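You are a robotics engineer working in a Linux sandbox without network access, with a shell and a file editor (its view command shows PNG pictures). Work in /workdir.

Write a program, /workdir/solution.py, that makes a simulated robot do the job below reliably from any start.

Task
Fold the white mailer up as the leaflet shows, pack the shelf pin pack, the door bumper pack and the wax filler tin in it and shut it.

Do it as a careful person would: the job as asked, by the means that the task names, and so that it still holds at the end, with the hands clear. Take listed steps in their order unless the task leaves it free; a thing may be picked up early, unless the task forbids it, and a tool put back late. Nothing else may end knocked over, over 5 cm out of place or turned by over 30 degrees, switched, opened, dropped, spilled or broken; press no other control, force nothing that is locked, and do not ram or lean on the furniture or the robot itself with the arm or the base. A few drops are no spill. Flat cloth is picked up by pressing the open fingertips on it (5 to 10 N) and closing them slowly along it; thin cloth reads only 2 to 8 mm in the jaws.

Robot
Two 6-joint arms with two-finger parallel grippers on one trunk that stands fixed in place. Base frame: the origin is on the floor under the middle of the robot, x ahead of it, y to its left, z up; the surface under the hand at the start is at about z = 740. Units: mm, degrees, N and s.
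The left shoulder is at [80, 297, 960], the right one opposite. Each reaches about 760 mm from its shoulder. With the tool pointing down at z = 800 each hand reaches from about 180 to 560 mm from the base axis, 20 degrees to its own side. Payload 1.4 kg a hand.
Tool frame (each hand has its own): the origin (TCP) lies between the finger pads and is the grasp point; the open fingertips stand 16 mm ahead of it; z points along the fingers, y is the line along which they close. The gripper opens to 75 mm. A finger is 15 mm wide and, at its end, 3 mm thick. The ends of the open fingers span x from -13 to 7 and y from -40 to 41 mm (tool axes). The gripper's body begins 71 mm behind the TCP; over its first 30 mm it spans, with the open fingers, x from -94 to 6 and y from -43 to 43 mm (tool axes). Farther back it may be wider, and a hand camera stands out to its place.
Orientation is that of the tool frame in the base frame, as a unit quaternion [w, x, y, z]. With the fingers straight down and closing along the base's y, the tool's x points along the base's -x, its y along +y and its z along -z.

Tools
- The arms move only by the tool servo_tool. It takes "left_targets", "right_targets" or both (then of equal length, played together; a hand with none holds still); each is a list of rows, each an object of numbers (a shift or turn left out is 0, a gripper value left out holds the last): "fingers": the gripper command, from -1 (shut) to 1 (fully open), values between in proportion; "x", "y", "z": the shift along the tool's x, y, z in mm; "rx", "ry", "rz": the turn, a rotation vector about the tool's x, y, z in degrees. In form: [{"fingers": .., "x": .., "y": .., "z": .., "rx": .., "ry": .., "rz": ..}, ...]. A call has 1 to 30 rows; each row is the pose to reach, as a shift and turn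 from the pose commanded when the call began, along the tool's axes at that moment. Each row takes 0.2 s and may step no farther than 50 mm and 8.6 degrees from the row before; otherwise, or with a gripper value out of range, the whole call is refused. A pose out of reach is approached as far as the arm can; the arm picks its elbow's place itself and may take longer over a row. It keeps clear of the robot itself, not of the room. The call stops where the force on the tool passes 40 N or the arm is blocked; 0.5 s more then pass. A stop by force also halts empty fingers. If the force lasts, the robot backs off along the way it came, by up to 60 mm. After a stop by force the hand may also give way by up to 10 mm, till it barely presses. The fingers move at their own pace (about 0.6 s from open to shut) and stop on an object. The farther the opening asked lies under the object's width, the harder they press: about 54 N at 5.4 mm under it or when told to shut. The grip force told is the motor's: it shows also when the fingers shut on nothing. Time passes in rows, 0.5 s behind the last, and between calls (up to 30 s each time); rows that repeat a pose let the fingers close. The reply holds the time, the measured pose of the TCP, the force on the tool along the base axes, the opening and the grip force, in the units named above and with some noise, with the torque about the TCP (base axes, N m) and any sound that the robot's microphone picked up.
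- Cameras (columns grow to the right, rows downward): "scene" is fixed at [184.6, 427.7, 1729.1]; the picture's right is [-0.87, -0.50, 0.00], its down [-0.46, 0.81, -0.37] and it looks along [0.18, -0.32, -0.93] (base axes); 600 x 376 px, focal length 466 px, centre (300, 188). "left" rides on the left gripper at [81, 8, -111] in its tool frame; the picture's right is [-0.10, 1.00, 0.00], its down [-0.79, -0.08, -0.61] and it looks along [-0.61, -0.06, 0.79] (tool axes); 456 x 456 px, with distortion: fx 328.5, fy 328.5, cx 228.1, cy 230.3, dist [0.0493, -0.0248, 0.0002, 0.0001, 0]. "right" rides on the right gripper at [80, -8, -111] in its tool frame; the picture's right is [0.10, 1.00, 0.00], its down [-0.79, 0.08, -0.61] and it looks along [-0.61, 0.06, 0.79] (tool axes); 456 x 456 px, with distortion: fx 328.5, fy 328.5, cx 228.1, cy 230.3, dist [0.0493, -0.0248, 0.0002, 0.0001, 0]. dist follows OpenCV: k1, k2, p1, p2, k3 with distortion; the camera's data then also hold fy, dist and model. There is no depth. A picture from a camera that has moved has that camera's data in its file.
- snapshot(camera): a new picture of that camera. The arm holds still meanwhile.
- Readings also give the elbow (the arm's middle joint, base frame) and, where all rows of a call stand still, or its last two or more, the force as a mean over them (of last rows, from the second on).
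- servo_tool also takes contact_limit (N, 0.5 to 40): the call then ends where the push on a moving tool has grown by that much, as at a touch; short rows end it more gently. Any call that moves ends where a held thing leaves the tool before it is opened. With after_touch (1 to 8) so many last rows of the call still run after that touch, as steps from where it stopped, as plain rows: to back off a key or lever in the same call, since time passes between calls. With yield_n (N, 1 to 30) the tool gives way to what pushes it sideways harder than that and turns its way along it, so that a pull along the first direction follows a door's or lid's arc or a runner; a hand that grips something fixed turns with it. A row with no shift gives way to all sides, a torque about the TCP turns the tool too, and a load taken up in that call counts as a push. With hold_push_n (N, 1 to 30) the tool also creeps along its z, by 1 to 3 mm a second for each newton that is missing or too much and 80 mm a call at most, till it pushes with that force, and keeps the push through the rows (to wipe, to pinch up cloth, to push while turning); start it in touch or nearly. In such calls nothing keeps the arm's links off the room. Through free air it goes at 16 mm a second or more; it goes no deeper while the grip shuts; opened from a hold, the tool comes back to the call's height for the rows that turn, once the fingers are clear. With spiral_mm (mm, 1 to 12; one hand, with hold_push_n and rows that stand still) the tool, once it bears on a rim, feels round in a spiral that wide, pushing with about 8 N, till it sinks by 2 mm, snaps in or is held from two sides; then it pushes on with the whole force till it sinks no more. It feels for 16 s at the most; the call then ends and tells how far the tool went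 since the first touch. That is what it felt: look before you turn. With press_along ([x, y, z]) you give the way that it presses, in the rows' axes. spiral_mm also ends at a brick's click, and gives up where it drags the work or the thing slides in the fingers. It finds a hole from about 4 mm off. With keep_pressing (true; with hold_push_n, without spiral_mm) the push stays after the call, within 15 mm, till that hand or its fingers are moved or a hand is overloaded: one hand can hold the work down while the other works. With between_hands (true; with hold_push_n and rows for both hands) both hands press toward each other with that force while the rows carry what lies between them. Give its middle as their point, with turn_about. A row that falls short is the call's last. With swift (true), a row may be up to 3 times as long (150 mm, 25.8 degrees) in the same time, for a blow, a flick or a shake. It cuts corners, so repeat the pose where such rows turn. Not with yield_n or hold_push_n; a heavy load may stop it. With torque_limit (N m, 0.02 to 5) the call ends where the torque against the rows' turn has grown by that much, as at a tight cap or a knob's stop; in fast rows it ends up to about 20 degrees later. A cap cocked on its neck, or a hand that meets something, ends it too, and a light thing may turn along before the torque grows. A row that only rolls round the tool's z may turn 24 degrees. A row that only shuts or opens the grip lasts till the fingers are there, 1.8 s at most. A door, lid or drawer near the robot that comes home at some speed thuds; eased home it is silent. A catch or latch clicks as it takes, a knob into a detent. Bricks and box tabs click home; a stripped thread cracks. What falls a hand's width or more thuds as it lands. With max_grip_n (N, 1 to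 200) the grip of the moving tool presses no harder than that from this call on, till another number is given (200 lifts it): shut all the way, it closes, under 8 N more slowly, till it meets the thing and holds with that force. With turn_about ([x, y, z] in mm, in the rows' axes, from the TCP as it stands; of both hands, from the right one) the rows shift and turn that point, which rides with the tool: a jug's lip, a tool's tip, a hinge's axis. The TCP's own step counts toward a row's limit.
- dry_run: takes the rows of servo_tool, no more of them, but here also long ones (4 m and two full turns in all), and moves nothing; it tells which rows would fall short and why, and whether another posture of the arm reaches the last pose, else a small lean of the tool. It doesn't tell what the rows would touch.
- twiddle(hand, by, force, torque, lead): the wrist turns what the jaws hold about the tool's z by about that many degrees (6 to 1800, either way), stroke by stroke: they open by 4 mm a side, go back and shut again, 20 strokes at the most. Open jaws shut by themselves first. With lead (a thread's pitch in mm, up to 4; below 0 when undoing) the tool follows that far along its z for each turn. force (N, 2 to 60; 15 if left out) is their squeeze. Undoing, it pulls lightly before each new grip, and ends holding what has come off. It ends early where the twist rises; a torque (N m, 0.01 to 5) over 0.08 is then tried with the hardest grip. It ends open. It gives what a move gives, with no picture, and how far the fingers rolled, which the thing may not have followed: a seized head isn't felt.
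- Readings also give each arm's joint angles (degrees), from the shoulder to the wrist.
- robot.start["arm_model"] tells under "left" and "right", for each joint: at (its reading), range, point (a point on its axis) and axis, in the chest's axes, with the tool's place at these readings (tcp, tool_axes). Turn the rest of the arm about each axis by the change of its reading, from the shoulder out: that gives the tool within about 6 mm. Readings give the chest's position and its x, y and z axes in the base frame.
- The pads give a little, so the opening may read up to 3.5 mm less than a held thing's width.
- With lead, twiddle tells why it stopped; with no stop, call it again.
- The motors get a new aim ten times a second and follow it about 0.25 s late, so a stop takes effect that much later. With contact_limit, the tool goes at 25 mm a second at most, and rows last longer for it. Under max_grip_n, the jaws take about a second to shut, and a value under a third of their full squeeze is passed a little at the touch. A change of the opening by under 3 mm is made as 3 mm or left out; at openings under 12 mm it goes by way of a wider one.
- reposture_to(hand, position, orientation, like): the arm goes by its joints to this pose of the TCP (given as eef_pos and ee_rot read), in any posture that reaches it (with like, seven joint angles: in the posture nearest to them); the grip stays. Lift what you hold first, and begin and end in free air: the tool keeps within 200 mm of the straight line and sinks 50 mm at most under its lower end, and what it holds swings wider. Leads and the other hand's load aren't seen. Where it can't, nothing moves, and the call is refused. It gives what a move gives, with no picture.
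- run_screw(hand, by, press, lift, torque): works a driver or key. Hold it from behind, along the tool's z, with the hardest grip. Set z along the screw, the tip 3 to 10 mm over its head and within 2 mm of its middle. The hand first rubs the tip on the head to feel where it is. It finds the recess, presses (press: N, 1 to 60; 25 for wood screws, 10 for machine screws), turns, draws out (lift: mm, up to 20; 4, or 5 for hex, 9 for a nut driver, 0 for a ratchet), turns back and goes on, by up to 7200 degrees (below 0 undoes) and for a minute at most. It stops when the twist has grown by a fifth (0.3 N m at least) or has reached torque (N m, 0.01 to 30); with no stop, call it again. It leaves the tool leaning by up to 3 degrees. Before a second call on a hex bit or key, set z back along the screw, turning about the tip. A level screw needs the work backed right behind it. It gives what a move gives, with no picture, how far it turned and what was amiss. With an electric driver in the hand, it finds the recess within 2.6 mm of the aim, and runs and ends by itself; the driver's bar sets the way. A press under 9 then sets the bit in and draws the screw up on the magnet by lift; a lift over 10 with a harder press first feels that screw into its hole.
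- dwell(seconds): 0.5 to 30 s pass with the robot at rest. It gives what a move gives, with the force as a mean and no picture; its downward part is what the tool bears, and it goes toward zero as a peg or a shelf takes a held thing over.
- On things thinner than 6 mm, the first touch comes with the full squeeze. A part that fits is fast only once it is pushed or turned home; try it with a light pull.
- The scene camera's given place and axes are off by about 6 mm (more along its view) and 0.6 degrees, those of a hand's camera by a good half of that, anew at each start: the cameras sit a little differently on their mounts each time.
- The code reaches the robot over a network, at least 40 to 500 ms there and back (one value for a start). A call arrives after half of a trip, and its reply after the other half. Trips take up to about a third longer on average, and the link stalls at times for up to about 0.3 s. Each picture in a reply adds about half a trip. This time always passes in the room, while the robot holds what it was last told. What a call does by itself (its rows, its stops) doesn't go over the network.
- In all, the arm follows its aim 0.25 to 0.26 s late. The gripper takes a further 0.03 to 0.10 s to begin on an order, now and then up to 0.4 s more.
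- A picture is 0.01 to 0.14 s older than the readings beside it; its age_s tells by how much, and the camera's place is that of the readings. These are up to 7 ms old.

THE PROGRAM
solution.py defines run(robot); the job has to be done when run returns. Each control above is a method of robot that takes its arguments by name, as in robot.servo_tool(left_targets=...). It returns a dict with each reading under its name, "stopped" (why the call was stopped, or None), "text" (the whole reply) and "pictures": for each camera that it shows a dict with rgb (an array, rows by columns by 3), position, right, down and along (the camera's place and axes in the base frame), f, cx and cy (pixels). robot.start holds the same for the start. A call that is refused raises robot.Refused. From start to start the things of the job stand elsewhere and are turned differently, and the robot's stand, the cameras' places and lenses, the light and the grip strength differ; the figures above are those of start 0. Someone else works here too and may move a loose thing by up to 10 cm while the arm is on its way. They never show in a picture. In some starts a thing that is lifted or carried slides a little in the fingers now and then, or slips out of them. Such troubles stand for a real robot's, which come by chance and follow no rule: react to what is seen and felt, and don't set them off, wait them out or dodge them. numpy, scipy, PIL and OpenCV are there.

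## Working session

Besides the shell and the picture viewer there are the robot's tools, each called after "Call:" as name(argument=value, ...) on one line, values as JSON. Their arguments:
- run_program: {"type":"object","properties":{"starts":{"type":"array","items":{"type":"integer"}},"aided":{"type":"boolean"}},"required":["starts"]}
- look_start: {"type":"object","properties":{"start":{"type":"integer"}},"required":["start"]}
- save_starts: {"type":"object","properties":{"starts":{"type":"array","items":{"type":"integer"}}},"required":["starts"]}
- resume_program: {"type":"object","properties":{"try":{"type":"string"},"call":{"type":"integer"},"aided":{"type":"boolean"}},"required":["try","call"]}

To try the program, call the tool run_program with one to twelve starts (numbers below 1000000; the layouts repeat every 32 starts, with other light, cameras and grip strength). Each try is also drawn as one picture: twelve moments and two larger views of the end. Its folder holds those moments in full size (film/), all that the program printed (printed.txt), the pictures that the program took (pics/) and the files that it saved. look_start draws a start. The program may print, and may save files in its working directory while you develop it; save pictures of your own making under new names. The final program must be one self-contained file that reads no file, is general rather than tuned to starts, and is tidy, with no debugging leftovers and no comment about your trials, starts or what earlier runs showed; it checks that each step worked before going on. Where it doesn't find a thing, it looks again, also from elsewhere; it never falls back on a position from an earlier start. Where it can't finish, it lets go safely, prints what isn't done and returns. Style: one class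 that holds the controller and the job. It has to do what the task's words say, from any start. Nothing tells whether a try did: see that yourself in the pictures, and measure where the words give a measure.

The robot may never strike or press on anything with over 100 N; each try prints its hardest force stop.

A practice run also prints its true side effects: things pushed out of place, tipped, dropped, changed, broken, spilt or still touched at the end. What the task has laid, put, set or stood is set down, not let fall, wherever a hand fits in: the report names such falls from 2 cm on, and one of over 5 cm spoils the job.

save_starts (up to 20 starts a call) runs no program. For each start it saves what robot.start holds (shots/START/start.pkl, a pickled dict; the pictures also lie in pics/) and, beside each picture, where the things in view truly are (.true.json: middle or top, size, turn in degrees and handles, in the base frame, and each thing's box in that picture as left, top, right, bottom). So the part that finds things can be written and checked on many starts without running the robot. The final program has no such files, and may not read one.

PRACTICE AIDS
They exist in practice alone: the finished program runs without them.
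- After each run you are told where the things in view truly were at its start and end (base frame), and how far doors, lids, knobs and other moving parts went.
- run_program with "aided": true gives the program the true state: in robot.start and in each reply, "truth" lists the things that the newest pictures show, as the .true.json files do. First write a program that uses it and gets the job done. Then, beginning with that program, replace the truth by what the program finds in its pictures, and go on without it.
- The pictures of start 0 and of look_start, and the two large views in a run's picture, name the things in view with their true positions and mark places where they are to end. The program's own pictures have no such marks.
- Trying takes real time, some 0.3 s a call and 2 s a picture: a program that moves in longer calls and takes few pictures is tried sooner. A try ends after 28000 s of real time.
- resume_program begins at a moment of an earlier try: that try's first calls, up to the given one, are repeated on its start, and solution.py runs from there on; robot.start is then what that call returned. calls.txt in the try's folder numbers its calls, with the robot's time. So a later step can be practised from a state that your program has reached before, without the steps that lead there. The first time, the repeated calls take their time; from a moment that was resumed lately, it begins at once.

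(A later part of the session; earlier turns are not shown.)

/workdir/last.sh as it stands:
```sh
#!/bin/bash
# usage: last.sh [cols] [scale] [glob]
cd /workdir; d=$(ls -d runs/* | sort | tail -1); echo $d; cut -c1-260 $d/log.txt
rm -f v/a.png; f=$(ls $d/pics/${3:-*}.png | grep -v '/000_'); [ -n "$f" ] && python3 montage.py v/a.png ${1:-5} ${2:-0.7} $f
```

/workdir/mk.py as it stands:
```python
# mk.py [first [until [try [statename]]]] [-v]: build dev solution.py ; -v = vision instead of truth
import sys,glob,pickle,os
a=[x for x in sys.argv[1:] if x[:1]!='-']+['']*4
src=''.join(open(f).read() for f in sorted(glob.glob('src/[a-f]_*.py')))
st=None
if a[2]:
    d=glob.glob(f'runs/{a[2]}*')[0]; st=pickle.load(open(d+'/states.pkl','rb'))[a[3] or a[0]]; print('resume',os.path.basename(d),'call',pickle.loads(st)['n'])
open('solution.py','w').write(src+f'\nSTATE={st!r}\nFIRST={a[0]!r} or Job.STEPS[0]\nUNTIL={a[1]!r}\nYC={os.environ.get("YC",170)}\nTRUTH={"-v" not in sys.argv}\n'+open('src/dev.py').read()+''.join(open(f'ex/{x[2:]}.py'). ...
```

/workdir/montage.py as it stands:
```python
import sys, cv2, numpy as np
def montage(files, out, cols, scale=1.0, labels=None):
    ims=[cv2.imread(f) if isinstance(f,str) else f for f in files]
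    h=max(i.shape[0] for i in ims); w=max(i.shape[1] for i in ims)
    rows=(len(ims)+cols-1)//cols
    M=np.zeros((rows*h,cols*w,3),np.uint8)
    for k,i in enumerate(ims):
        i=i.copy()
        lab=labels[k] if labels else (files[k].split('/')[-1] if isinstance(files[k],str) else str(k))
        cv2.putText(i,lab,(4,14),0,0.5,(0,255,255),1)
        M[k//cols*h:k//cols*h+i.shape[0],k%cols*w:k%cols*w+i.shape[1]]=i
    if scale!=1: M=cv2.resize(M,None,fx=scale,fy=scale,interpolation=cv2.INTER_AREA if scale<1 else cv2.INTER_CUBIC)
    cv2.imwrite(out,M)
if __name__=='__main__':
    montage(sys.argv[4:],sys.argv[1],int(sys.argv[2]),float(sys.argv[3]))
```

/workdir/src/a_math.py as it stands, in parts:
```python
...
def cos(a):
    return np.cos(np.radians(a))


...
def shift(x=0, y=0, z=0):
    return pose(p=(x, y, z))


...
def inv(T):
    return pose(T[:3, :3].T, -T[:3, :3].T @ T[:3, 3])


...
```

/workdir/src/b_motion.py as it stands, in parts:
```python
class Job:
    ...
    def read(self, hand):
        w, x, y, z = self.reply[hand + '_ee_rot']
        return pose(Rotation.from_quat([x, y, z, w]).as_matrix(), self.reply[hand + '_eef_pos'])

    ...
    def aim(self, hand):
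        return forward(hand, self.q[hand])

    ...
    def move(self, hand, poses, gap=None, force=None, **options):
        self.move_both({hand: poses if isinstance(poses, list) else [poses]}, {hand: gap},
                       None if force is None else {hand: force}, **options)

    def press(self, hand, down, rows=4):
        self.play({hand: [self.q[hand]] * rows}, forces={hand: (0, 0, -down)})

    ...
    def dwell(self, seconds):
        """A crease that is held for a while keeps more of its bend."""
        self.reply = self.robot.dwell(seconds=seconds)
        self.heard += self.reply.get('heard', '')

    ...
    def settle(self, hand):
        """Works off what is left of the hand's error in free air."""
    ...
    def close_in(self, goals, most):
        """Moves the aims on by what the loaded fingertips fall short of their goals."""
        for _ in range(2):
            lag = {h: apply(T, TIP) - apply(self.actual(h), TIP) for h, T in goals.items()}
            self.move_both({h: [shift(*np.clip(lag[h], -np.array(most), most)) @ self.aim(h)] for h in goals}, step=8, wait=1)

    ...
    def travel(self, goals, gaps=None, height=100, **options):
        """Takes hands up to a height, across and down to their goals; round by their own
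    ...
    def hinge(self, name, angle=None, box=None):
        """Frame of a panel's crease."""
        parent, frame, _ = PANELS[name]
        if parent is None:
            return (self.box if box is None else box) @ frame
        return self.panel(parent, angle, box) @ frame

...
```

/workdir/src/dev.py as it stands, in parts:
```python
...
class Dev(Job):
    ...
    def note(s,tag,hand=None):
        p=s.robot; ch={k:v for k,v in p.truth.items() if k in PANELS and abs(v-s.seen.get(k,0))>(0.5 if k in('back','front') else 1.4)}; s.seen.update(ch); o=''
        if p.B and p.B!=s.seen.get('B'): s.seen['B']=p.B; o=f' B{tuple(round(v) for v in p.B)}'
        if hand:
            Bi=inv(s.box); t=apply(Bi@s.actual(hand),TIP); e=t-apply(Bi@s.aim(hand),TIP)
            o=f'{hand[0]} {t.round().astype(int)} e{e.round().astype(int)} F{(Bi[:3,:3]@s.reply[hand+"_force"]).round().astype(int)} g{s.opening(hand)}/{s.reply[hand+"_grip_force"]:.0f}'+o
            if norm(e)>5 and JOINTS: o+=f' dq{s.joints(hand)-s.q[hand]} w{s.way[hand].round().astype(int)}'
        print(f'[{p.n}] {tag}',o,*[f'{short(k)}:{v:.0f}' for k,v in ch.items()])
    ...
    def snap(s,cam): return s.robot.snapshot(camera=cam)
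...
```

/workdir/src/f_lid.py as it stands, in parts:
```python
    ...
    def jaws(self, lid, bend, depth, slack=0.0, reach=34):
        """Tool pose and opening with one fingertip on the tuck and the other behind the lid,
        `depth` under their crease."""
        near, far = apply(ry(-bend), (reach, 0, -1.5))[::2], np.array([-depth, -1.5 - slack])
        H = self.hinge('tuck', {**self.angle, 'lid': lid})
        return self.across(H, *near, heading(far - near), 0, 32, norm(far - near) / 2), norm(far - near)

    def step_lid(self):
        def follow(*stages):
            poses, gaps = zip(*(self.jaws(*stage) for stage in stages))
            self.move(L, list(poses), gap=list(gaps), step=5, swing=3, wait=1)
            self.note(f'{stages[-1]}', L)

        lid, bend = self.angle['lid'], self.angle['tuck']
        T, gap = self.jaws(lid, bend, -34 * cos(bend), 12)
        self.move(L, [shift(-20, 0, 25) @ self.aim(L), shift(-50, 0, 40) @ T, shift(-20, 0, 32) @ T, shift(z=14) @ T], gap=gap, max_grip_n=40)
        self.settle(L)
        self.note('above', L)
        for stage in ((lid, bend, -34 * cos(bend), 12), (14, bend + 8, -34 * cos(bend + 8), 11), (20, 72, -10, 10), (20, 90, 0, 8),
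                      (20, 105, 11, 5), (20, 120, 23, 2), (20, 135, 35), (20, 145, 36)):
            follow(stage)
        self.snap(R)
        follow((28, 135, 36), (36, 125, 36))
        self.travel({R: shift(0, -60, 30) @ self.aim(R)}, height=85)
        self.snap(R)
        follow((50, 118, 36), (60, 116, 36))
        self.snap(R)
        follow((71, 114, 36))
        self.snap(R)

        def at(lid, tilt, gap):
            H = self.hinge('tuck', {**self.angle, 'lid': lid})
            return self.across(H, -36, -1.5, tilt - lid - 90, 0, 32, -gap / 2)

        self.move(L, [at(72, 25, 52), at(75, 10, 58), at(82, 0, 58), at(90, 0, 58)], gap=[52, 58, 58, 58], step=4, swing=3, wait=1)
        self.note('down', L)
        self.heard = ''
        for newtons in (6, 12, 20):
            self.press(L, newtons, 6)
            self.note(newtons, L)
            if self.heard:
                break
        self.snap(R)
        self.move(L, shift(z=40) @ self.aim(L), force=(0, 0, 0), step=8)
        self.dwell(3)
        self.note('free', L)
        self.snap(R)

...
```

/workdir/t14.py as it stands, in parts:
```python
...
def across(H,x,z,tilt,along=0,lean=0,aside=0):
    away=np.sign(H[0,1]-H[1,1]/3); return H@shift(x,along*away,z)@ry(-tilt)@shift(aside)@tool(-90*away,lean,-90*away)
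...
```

Call:
resume_program(try="047_start18", call=467, aided=true)

```text
start 18: the program ran to its end; ended at 1063 s after 30 calls; force stops 0; side effects: wj mailer lid is still touched; wj mailer flap is still touched; wj filler was dropped, not set down; picture: runs/048_start18/film.png
truly, at the start (base frame, mm): white mailer middle [444.0, 116.0, 741.0], turned -90.0 degrees; shelf pin pack middle [561.0, -162.0, 749.0], turned 156.0 degrees; white mailer inside top [448.0, 116.0, 743.0], turned -90.0 degrees; door bumper pack middle [611.0, -77.0, 748.0], turned -87.0 degrees; wax filler tin middle [370.0, -177.0, 749.0], turned -148.0 degrees; white mailer front wall middle [351.0, 116.0, 741.0], turned to 0.0 degrees (shut 90.0, open 0.0); white mailer left front ear middle [352.0, 234.0, 741.0], turned to -0.0 degrees (shut 90.0, open 0.0); white mailer right front ear middle [351.0, -1.0, 741.0], turned to -0.0 degrees (shut 90.0, open 0.0); white mailer right inner wall middle [443.0, -81.0, 741.0], turned to 0.0 degrees (shut 90.0, open 0.0); white mailer right wall top middle [443.0, -46.0, 741.0], turned to 0.0 degrees (shut 90.0, open 0.0); white mailer right outer wall middle [444.0, -10.0, 741.0], turned to 0.0 degrees (shut 90.0, open 0.0); white mailer left outer wall middle [445.0, 242.0, 741.0], turned to 0.0 degrees (shut 90.0, open 0.0); white mailer left wall top middle [445.0, 278.0, 741.0], turned to 0.0 degrees (shut 90.0, open 0.0); black liner middle [500.0, -235.0, 747.0], turned 0.0 degrees; white mailer left inner wall middle [446.0, 313.0, 741.0], turned to 0.0 degrees (shut 90.0, open 0.0); white mailer back wall middle [539.0, 115.0, 741.0], turned to -0.0 degrees (shut 90.0, open 0.0)
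truly, at the end (base frame, mm): white mailer middle [375.0, 40.0, 741.0], turned -88.0 degrees; shelf pin pack middle [375.0, 82.0, 752.0], turned 92.0 degrees; wax filler tin middle [385.0, -155.0, 749.0], turned -152.0 degrees; white mailer tuck flap middle [305.0, 37.0, 845.0], turned to 60.9 degrees (shut 90.0, open 0.0); white mailer lid middle [382.0, 40.0, 834.0], turned to 61.5 degrees (shut 90.0, open 0.0); white mailer right wall top middle [378.0, -50.0, 807.0], turned to 78.3 degrees (shut 90.0, open 0.0); white mailer right lid wing middle [373.0, -42.0, 813.0], turned to 89.1 degrees (shut 90.0, open 0.0); white mailer front wall middle [314.0, 38.0, 774.0], turned to 90.8 degrees (shut 90.0, open 0.0); white mailer right front ear middle [345.0, -51.0, 772.0], turned to 89.6 degrees (shut 90.0, open 0.0); white mailer right outer wall middle [378.0, -53.0, 774.0], turned to 89.7 degrees (shut 90.0, open 0.0); white mailer left lid wing middle [367.0, 122.0, 813.0], turned to 88.9 degrees (shut 90.0, open 0.0); white mailer right inner wall middle [378.0, -46.0, 776.0], turned to 100.9 degrees (shut 90.0, open 0.0); white mailer left wall top middle [371.0, 130.0, 807.0], turned to 77.9 degrees (shut 90.0, open 0.0); white mailer right back ear middle [412.0, -49.0, 772.0], turned to 89.6 degrees (shut 90.0, open 0.0); white mailer left inner wall middle [371.0, 126.0, 776.0], turned to 101.3 degrees (shut 90.0, open 0.0); white mailer left outer wall middle [371.0, 134.0, 774.0], turned to 89.7 degrees (shut 90.0, open 0.0)
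truly, parts that move: white mailer front wall turns from 90 (shut) to 0 (open) degrees: 0 at the start, 0 to 91.2 on the way, 90.8 at the end; white mailer left front ear turns from 90 (shut) to 0 (open) degrees: -0 at the start, -0 to -0 on the way, -0 at the end; white mailer right front ear turns from 90 (shut) to 0 (open) degrees: -0 at the start, -0 to 89.6 on the way, 89.6 at the end; white mailer right inner wall turns from 90 (shut) to 0 (open) degrees: 0 at the start, 0 to 100.9 on the way, 100.9 at the end; white mailer right wall top turns from 90 (shut) to 0 (open) degrees: 0 at the start, 0 to 80.1 on the way, 78.3 at the end; white mailer right outer wall turns from 90 (shut) to 0 (open) degrees: 0 at the start, 0 to 89.9 on the way, 89.7 at the end; white mailer left outer wall turns from 90 (shut) to 0 (open) degrees: 0 at the start, 0 to 90.4 on the way, 89.7 at the end; white mailer left wall top turns from 90 (shut) to 0 (open) degrees: 0 at the start, 0 to 79.3 on the way, 77.9 at the end
```

```bash
cd /workdir; ./last.sh 6 0.7 '*right'
```

```text
runs/048_start18
== lid [467] t=1007
[470] above l [  2  56 225] e[2 3 0] F[3 5 2] g36.3/0 B(381, 38, -88, 0)
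[471] (1.2, 44.6, np.float64(-24.20888556369388), 12) l [  3  57 211] e[3 3 0] F[2 3 1] g36.3/0 tuck:46
[472] (14, 52.6, np.float64(-20.650778550591745), 11) l [  5  29 209] e[5 8 7] F[1 3 1] g39.2/0 back:91 lid:10 tuck:52
[473] (20, 72, -10, 10) l [  7  16 200] e[ 7  9 14] F[1 4 2] g42.2/0 lid:13 tuck:65
[474] (20, 90, 0, 8) l [  7  16 187] e[ 7  7 12] F[-1  0  4] g42.2/0 tuck:84
[475] (20, 105, 11, 5) l [  6  20 178] e[ 6  9 13] F[-2 -3  4] g38.9/0 tuck:96
[476] (20, 120, 23, 2) l [  6  24 170] e[ 6 10 13] F[-2 -3  3] g35.9/0 lid:12 tuck:109
  [477] !! stopped in row 6 (left hand): the held thing left the tool; the commanded pose is now the measured one 
[478] (20, 135, 35) l [  7  31 164] e[ 7 12 17] F[-1 -2  5] g28.5/2 tuck:122
[479] (20, 145, 36) l [  9  32 162] e[ 9  9 16] F[1 2 5] g22.9/1 tuck:133
[481] (36, 125, 36) l [ 10  10 149] e[10 14 16] F[1 3 2] g33.7/2 B(380, 38, -87, 0) lid:22 tuck:125
[485] (60, 116, 36) l [ 10 -17 120] e[10 11 19] F[0 2 1] g38.9/3 B(377, 37, -88, 0) lid:43
[487] (71, 114, 36) l [ 10 -28  97] e[10  6 14] F[0 0 4] g38.9/3 lid:59
[489] down l [  9 -44  74] e[9 7 7] F[ 0 -1  4] g57.0/0 B(379, 38, -87, 0) lid:84 tuck:66
[490] 6 l [  8 -45  70] e[8 7 2] F[ 0 -3  8] g57.0/0 front:91 lid:86 tuck:58
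[491] 12 l [  7 -46  68] e[7 5 1] F[ 1 -1 13] g57.0/0 tuck:53
[492] 20 l [  4 -49  65] e[ 4  2 -3] F[ 1 -1 19] g57.0/0 tuck:45
[495] free l [  5 -47 108] e[5 4 0] F[-1  0 -1] g57.0/0 B(375, 40, -88, 0) lid:62 tuck:61
== end [496] t=1062
[497] last 
```

```bash
cd /workdir; python3 - <<'E'
s=open('src/f_lid.py').read()
a=s.index("    def step_lid"); b=s.index("    STEPS")
s=s[:a]+'''    def step_lid(self):
        def follow(down, *stages):
            poses, gaps = zip(*(self.jaws(*stage) for stage in stages))
            self.move(L, list(poses), gap=list(gaps), force=(0, 0, -down), step=5, swing=3, wait=1)
            self.note(f'{stages[-1]}', L)

        lid, bend = self.angle['lid'], self.angle['tuck']
        first = (lid, bend, -34 * cos(bend), 12)
        T, gap = self.jaws(*first)
        self.move(L, [shift(-20, 0, 25) @ self.aim(L), shift(-50, 0, 40) @ T, shift(-20, 0, 32) @ T, shift(z=14) @ T], gap=gap, max_grip_n=40)
        self.settle(L)
        follow(0, first, (14, bend + 8, -34 * cos(bend + 8), 11))
        follow(2, (18, 72, -10, 10), (18, 90, 0, 8), (18, 105, 11, 5), (18, 120, 23, 2), (18, 135, 35), (18, 140, 36))
        follow(2, (26, 132, 36), (36, 124, 36))
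        self.travel({R: shift(0, -60, 30) @ self.aim(R)}, height=85)
        follow(3, (50, 118, 36), (62, 115, 36))
        follow(3, (74, 112, 36))
        T = self.aim(L)
        self.close_in({L: T}, (6, 6, 12))
        self.note('closed in', L)
        self.snap(R)
        lead = self.aim(L) @ inv(T)

        def at(lid, tilt, gap):
            H = self.hinge('tuck', {**self.angle, 'lid': lid})
            return lead @ self.across(H, -36, -1.5, tilt - lid - 90, 0, 32, -gap / 2)

        self.move(L, [at(75, 25, 48), at(76, 10, 58)], gap=[48, 58], step=4, swing=3, wait=1)
        self.note('released', L)
        self.snap(R)
        self.move(L, [at(82, 0, 58), at(90, 0, 58)], step=4, swing=3, wait=1)
        self.note('down', L)
        self.heard = ''
        for newtons in (7, 12, 20):
            self.press(L, newtons, 6)
            self.note(newtons, L)
            if self.heard:
                break
        self.snap(R)
        self.move(L, shift(z=70) @ self.aim(L), force=(0, 0, 0), step=8)
        self.dwell(3)
        self.note('free', L)
        self.snap(R)

'''+s[b:]
open('src/f_lid.py','w').write(s)
E
python3 mk.py lid '' 047; python3 sim.py
```

```text
resume 047_start18 call 467
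lid          clear 52; room 22; table 95; panel -1 (follow:1061 l tuck body);
ok calls 22 time 38
```

Call:
resume_program(try="047_start18", call=467, aided=true)

```text
start 18: the program ran to its end; ended at 1059 s after 25 calls; force stops 0; side effects: wj filler was dropped, not set down; picture: runs/049_start18/film.png
truly, at the start (base frame, mm): white mailer middle [444.0, 116.0, 741.0], turned -90.0 degrees; shelf pin pack middle [561.0, -162.0, 749.0], turned 156.0 degrees; white mailer inside top [448.0, 116.0, 743.0], turned -90.0 degrees; door bumper pack middle [611.0, -77.0, 748.0], turned -87.0 degrees; wax filler tin middle [370.0, -177.0, 749.0], turned -148.0 degrees; white mailer front wall middle [351.0, 116.0, 741.0], turned to 0.0 degrees (shut 90.0, open 0.0); white mailer left front ear middle [352.0, 234.0, 741.0], turned to -0.0 degrees (shut 90.0, open 0.0); white mailer right front ear middle [351.0, -1.0, 741.0], turned to -0.0 degrees (shut 90.0, open 0.0); white mailer right inner wall middle [443.0, -81.0, 741.0], turned to 0.0 degrees (shut 90.0, open 0.0); white mailer right wall top middle [443.0, -46.0, 741.0], turned to 0.0 degrees (shut 90.0, open 0.0); white mailer right outer wall middle [444.0, -10.0, 741.0], turned to 0.0 degrees (shut 90.0, open 0.0); white mailer left outer wall middle [445.0, 242.0, 741.0], turned to 0.0 degrees (shut 90.0, open 0.0); white mailer left wall top middle [445.0, 278.0, 741.0], turned to 0.0 degrees (shut 90.0, open 0.0); black liner middle [500.0, -235.0, 747.0], turned 0.0 degrees; white mailer left inner wall middle [446.0, 313.0, 741.0], turned to 0.0 degrees (shut 90.0, open 0.0); white mailer back wall middle [539.0, 115.0, 741.0], turned to -0.0 degrees (shut 90.0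, open 0.0)
truly, at the end (base frame, mm): white mailer middle [380.0, 46.0, 741.0], turned -88.0 degrees; wax filler tin middle [385.0, -155.0, 749.0], turned -152.0 degrees; white mailer right wall top middle [382.0, -44.0, 807.0], turned to 78.3 degrees (shut 90.0, open 0.0); white mailer right front ear middle [348.0, -45.0, 773.0], turned to 89.6 degrees (shut 90.0, open 0.0); white mailer lid middle [380.0, 46.0, 804.0], turned to 91.4 degrees (shut 90.0, open 0.0); white mailer right outer wall middle [382.0, -48.0, 774.0], turned to 89.7 degrees (shut 90.0, open 0.0); white mailer right inner wall middle [382.0, -41.0, 776.0], turned to 100.9 degrees (shut 90.0, open 0.0); white mailer right lid wing middle [383.0, -37.0, 780.0], turned to 89.1 degrees (shut 90.0, open 0.0); white mailer right back ear middle [416.0, -43.0, 772.0], turned to 89.6 degrees (shut 90.0, open 0.0); white mailer front wall middle [318.0, 44.0, 774.0], turned to 89.3 degrees (shut 90.0, open 0.0); white mailer tuck flap middle [321.0, 44.0, 773.0], turned to 88.2 degrees (shut 90.0, open 0.0); white mailer left wall top middle [377.0, 136.0, 807.0], turned to 77.9 degrees (shut 90.0, open 0.0); white mailer left lid wing middle [378.0, 128.0, 780.0], turned to 89.1 degrees (shut 90.0, open 0.0); white mailer left inner wall middle [377.0, 132.0, 776.0], turned to 101.3 degrees (shut 90.0, open 0.0); white mailer back wall middle [441.0, 48.0, 774.0], turned to 90.9 degrees (shut 90.0, open 0.0); white mailer left outer wall middle [377.0, 139.0, 774.0], turned to 89.7 degrees (shut 90.0, open 0.0)
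truly, parts that move: white mailer front wall turns from 90 (shut) to 0 (open) degrees: 0 at the start, 0 to 89.7 on the way, 89.3 at the end; white mailer left front ear turns from 90 (shut) to 0 (open) degrees: -0 at the start, -0 to -0 on the way, -0 at the end; white mailer right front ear turns from 90 (shut) to 0 (open) degrees: -0 at the start, -0 to 89.6 on the way, 89.6 at the end; white mailer right inner wall turns from 90 (shut) to 0 (open) degrees: 0 at the start, 0 to 100.9 on the way, 100.9 at the end; white mailer right wall top turns from 90 (shut) to 0 (open) degrees: 0 at the start, 0 to 78.4 on the way, 78.3 at the end; white mailer right outer wall turns from 90 (shut) to 0 (open) degrees: 0 at the start, 0 to 90 on the way, 89.7 at the end; white mailer left outer wall turns from 90 (shut) to 0 (open) degrees: 0 at the start, 0 to 89.7 on the way, 89.7 at the end; white mailer left wall top turns from 90 (shut) to 0 (open) degrees: 0 at the start, 0 to 77.9 on the way, 77.9 at the end
```

```bash
cd /workdir; ./last.sh 4 0.9 '*right'
```

```text
runs/049_start18
== lid [467] t=1007
[471] (14, 52.6, np.float64(-20.650778550591745), 11) l [  5  29 209] e[5 8 8] F[1 3 2] g39.2/0 B(381, 38, -88, 0) back:91 lid:10 tuck:52
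  [472] !! stopped in row 19 (left hand): the held thing left the tool; the commanded pose is now the measured one 
[473] (18, 140, 36) l [  5  32 158] e[ 5  8 10] F[-1  1  6] g25.5/1 B(380, 38, -88, 0) lid:11 tuck:133
[474] (36, 124, 36) l [  7   8 142] e[ 7 12  8] F[0 3 4] g35.9/3 lid:24 tuck:128
[477] (62, 115, 36) l [  4 -29 101] e[4 0 3] F[1 0 2] g40.7/3 B(379, 40, -88, 0) lid:58 tuck:116
[478] (74, 112, 36) l [ -1 -40  74] e[-1 -5 -4] F[ 1 -1  2] g40.3/2 B(378, 43, -88, 0) lid:76 tuck:110
[480] closed in l [ -3 -37  76] e[ -6  -9 -10] F[ 0 -1  0] g40.3/2 B(379, 44, -88, 0) tuck:108
[482] released l [ -4 -42  82] e[-8 -1 -8] F[-1 -2  1] g57.7/0 B(381, 44, -88, 0) lid:75 tuck:101
[484] down l [ -3 -46  68] e[-7 -1 -8] F[-1  0  4] g57.7/0 lid:90 tuck:90
[485] 7 l [ -3 -46  65] e[ -7  -2 -11] F[0 1 8] g57.7/0 lid:91 tuck:88
[486] 12 l [ -4 -46  64] e[ -8  -2 -11] F[-1 -1 12] g57.7/0
[487] 20 l [ -7 -47  63] e[-10  -3 -13] F[-1 -3 18] g57.7/0
[490] free l [  5 -39 145] e[1 6 0] F[ 0  0 -2] g57.7/0 B(380, 46, -88, 0)
== end [491] t=1058
[492] last 
```

View /workdir/v/a.png

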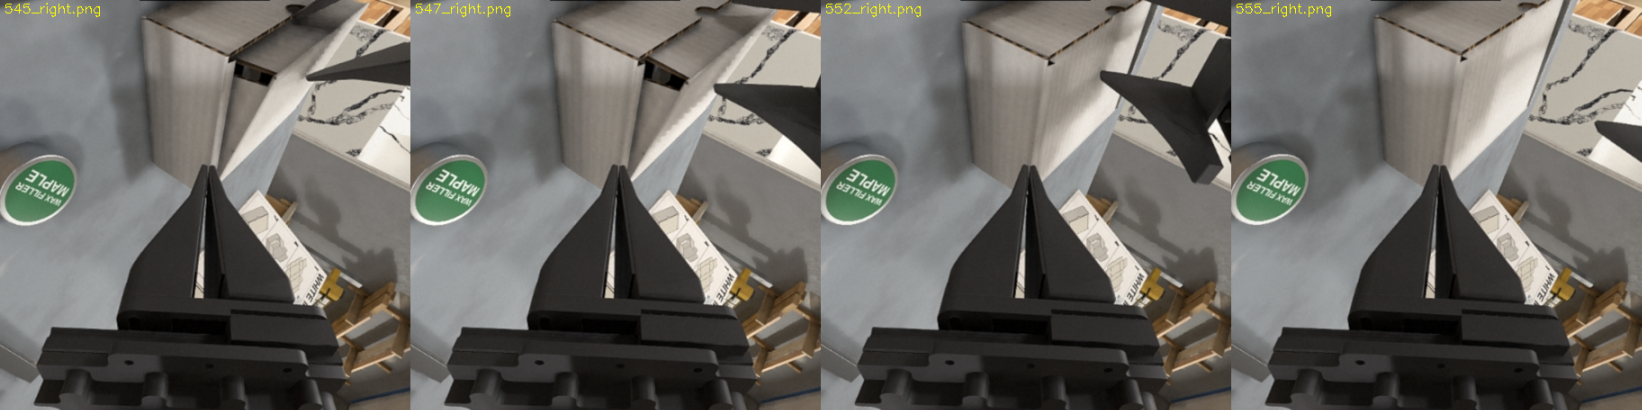

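```bash
cd /workdir
cp -r src src_049; cat t7.py; python3 montage.py v/a.png 6 0.53 $(for i in $(seq 0 31); do ls shots/$i/pics/*scene.png; done)
```

```text
from vis0 import *
from scipy.optimize import least_squares
exec(open('t3.py').read().split('def grav')[1].split('for o in obs')[0].join(['def grav','']))
obs=pickle.load(open('v/obs18.pkl','rb'))
B=pose(Rz(-90.3),[444.4,116,743])
u=np.array([1,1,1,.01745,.01745,.01745])
tips={'left':[[136.8,199.5],[316.2,184.2],[225,192]],'right':[[142.9,175],[316.2,190],[230.6,182.8]]}
for tx in (4,6.5):
 TP=np.array([[tx,-39,16],[tx,39,16],[tx,0,16.]])
 for h in obs:
  for o in obs[h]: o['g']=grav(h,o['q'])
  for sag in (0,1):
    M0=obs[h][0]['M']
    def model(x,o): return inv(fk(h,o['q']+x[:6]+x[12:18]*o['d']+x[18:24]*(o['g']-[0,8,5,.4,0,0]))@M0@exp6(x[6:12]*u))@B@exp6(x[24:30]*u)
    sig=np.r_[[2]*6,[3]*3,[.4]*3,[.3]+[.01]*5,np.array([.001,.2,.2,1,1,1])*(sag+1e-3),[.4,.4,.1,.01,.01,.3]]
    def res(x): return np.concatenate([((project(o['p'],model(x,o),o['P'])-o['uv'])*o['n']).sum(1)[::4]*.5 for o in obs[h]]+[x/sig,(project(obs[h][0]['p'],inv(M0@exp6(x[6:12]*u)),TP)-tips[h]).ravel()*3])
    s=least_squares(res,np.zeros(30),x_scale=sig); print(tx,h,(2*np.std(s.fun)).round(2),s.x.reshape(5,6).round(2).tolist(),s.fun[-6:]/3)
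```

View /workdir/v/a.png

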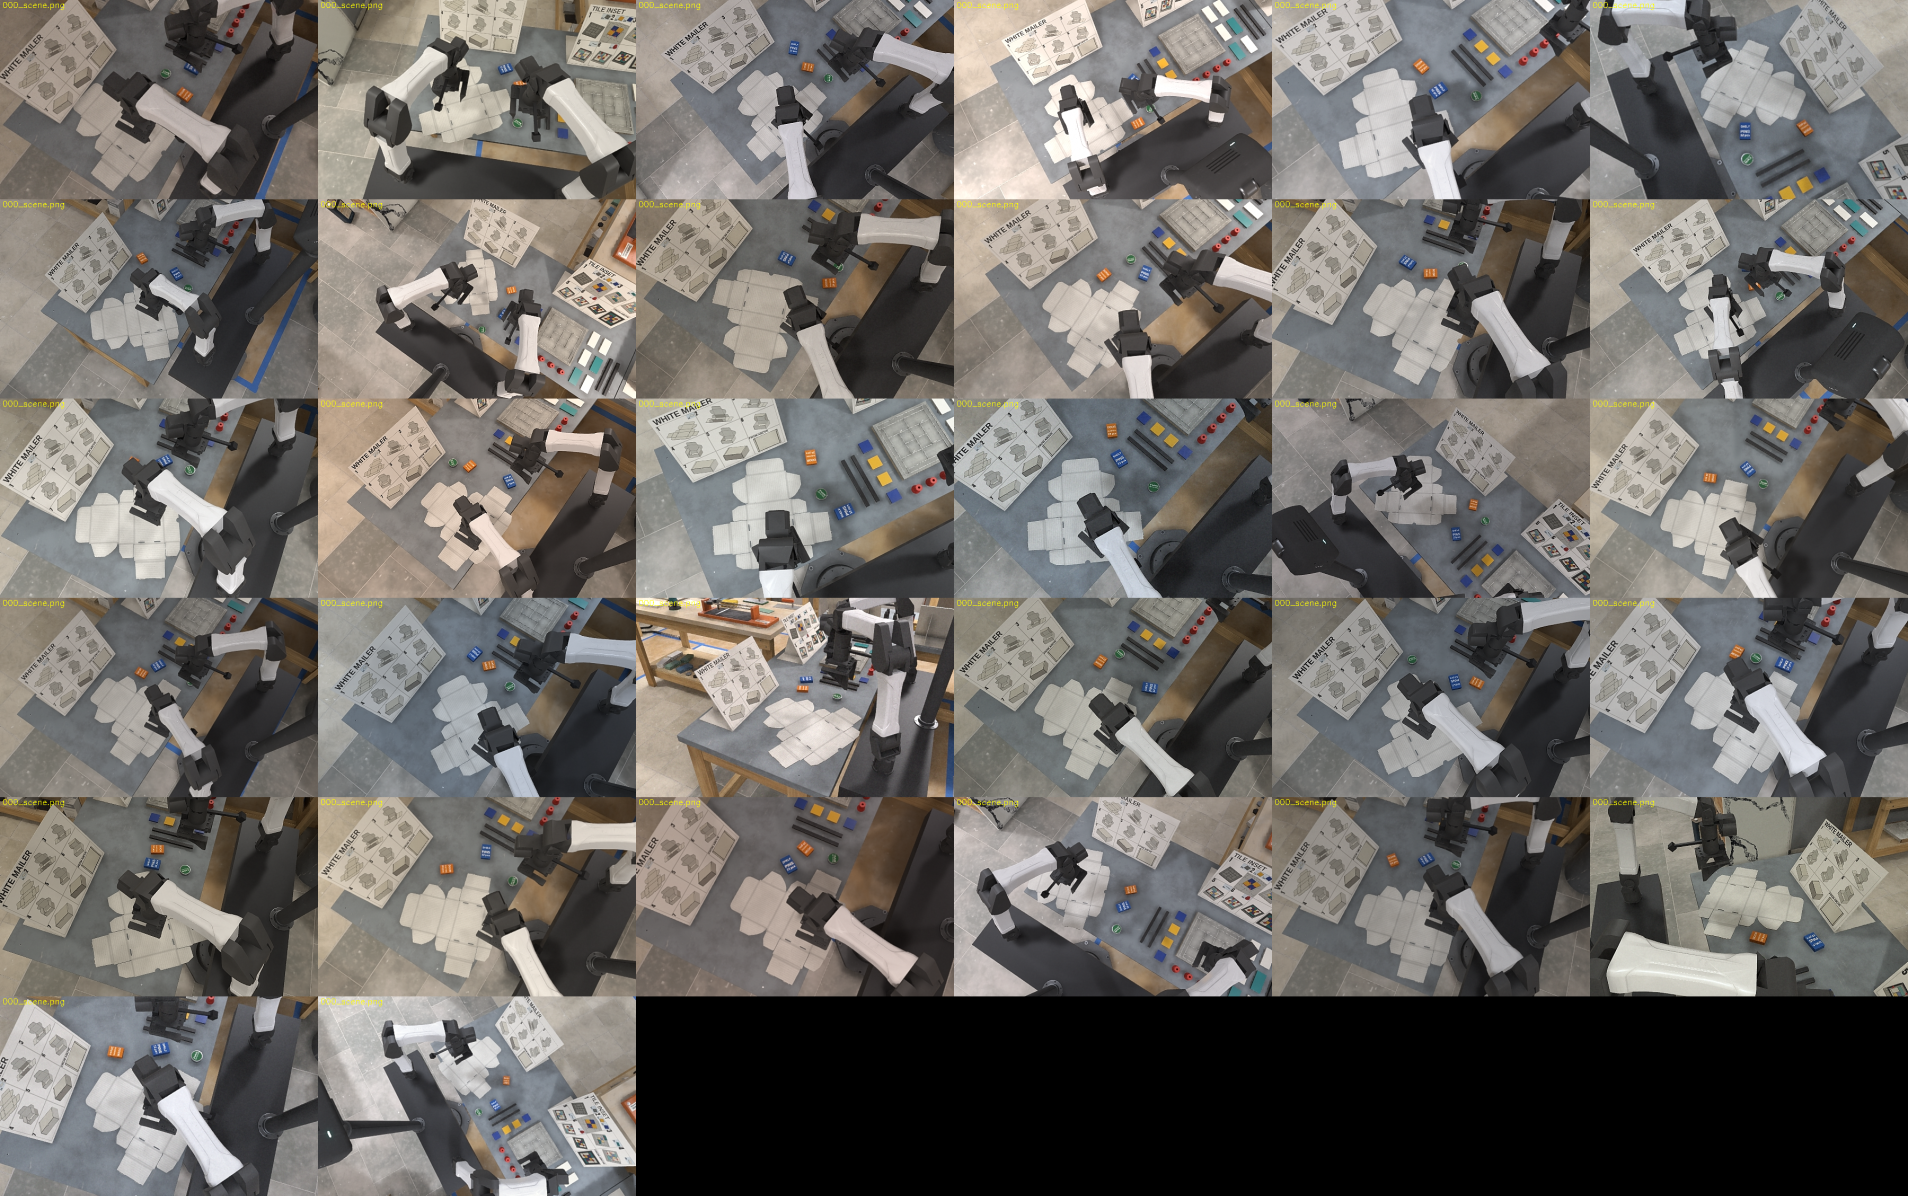

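```bash
cd /workdir && ls && wc -l src/*.py
```

```text
__pycache__
b.sh
chk.py
ctl.py
dry.pkl
ex
geo.py
hit.pkl
k.pkl
kin.py
last.sh
lay.py
lib.py
log.py
log.txt
mk.py
mk.sh
montage.py
pics
runs
shots
sim.py
solution.py
src
src_049
st.py
start0
t1.py
t10.py
t11.py
t12.py
t13.py
t14.py
t2.py
t3.py
t4.py
t5.py
t6.py
t7.py
t8.py
t9.py
tail.py
v
vis0.py
  209 src/a_math.py
  224 src/b_motion.py
  393 src/d_steps.py
   64 src/dev.py
  147 src/e_pack.py
  129 src/f_lid.py
 1166 total
```

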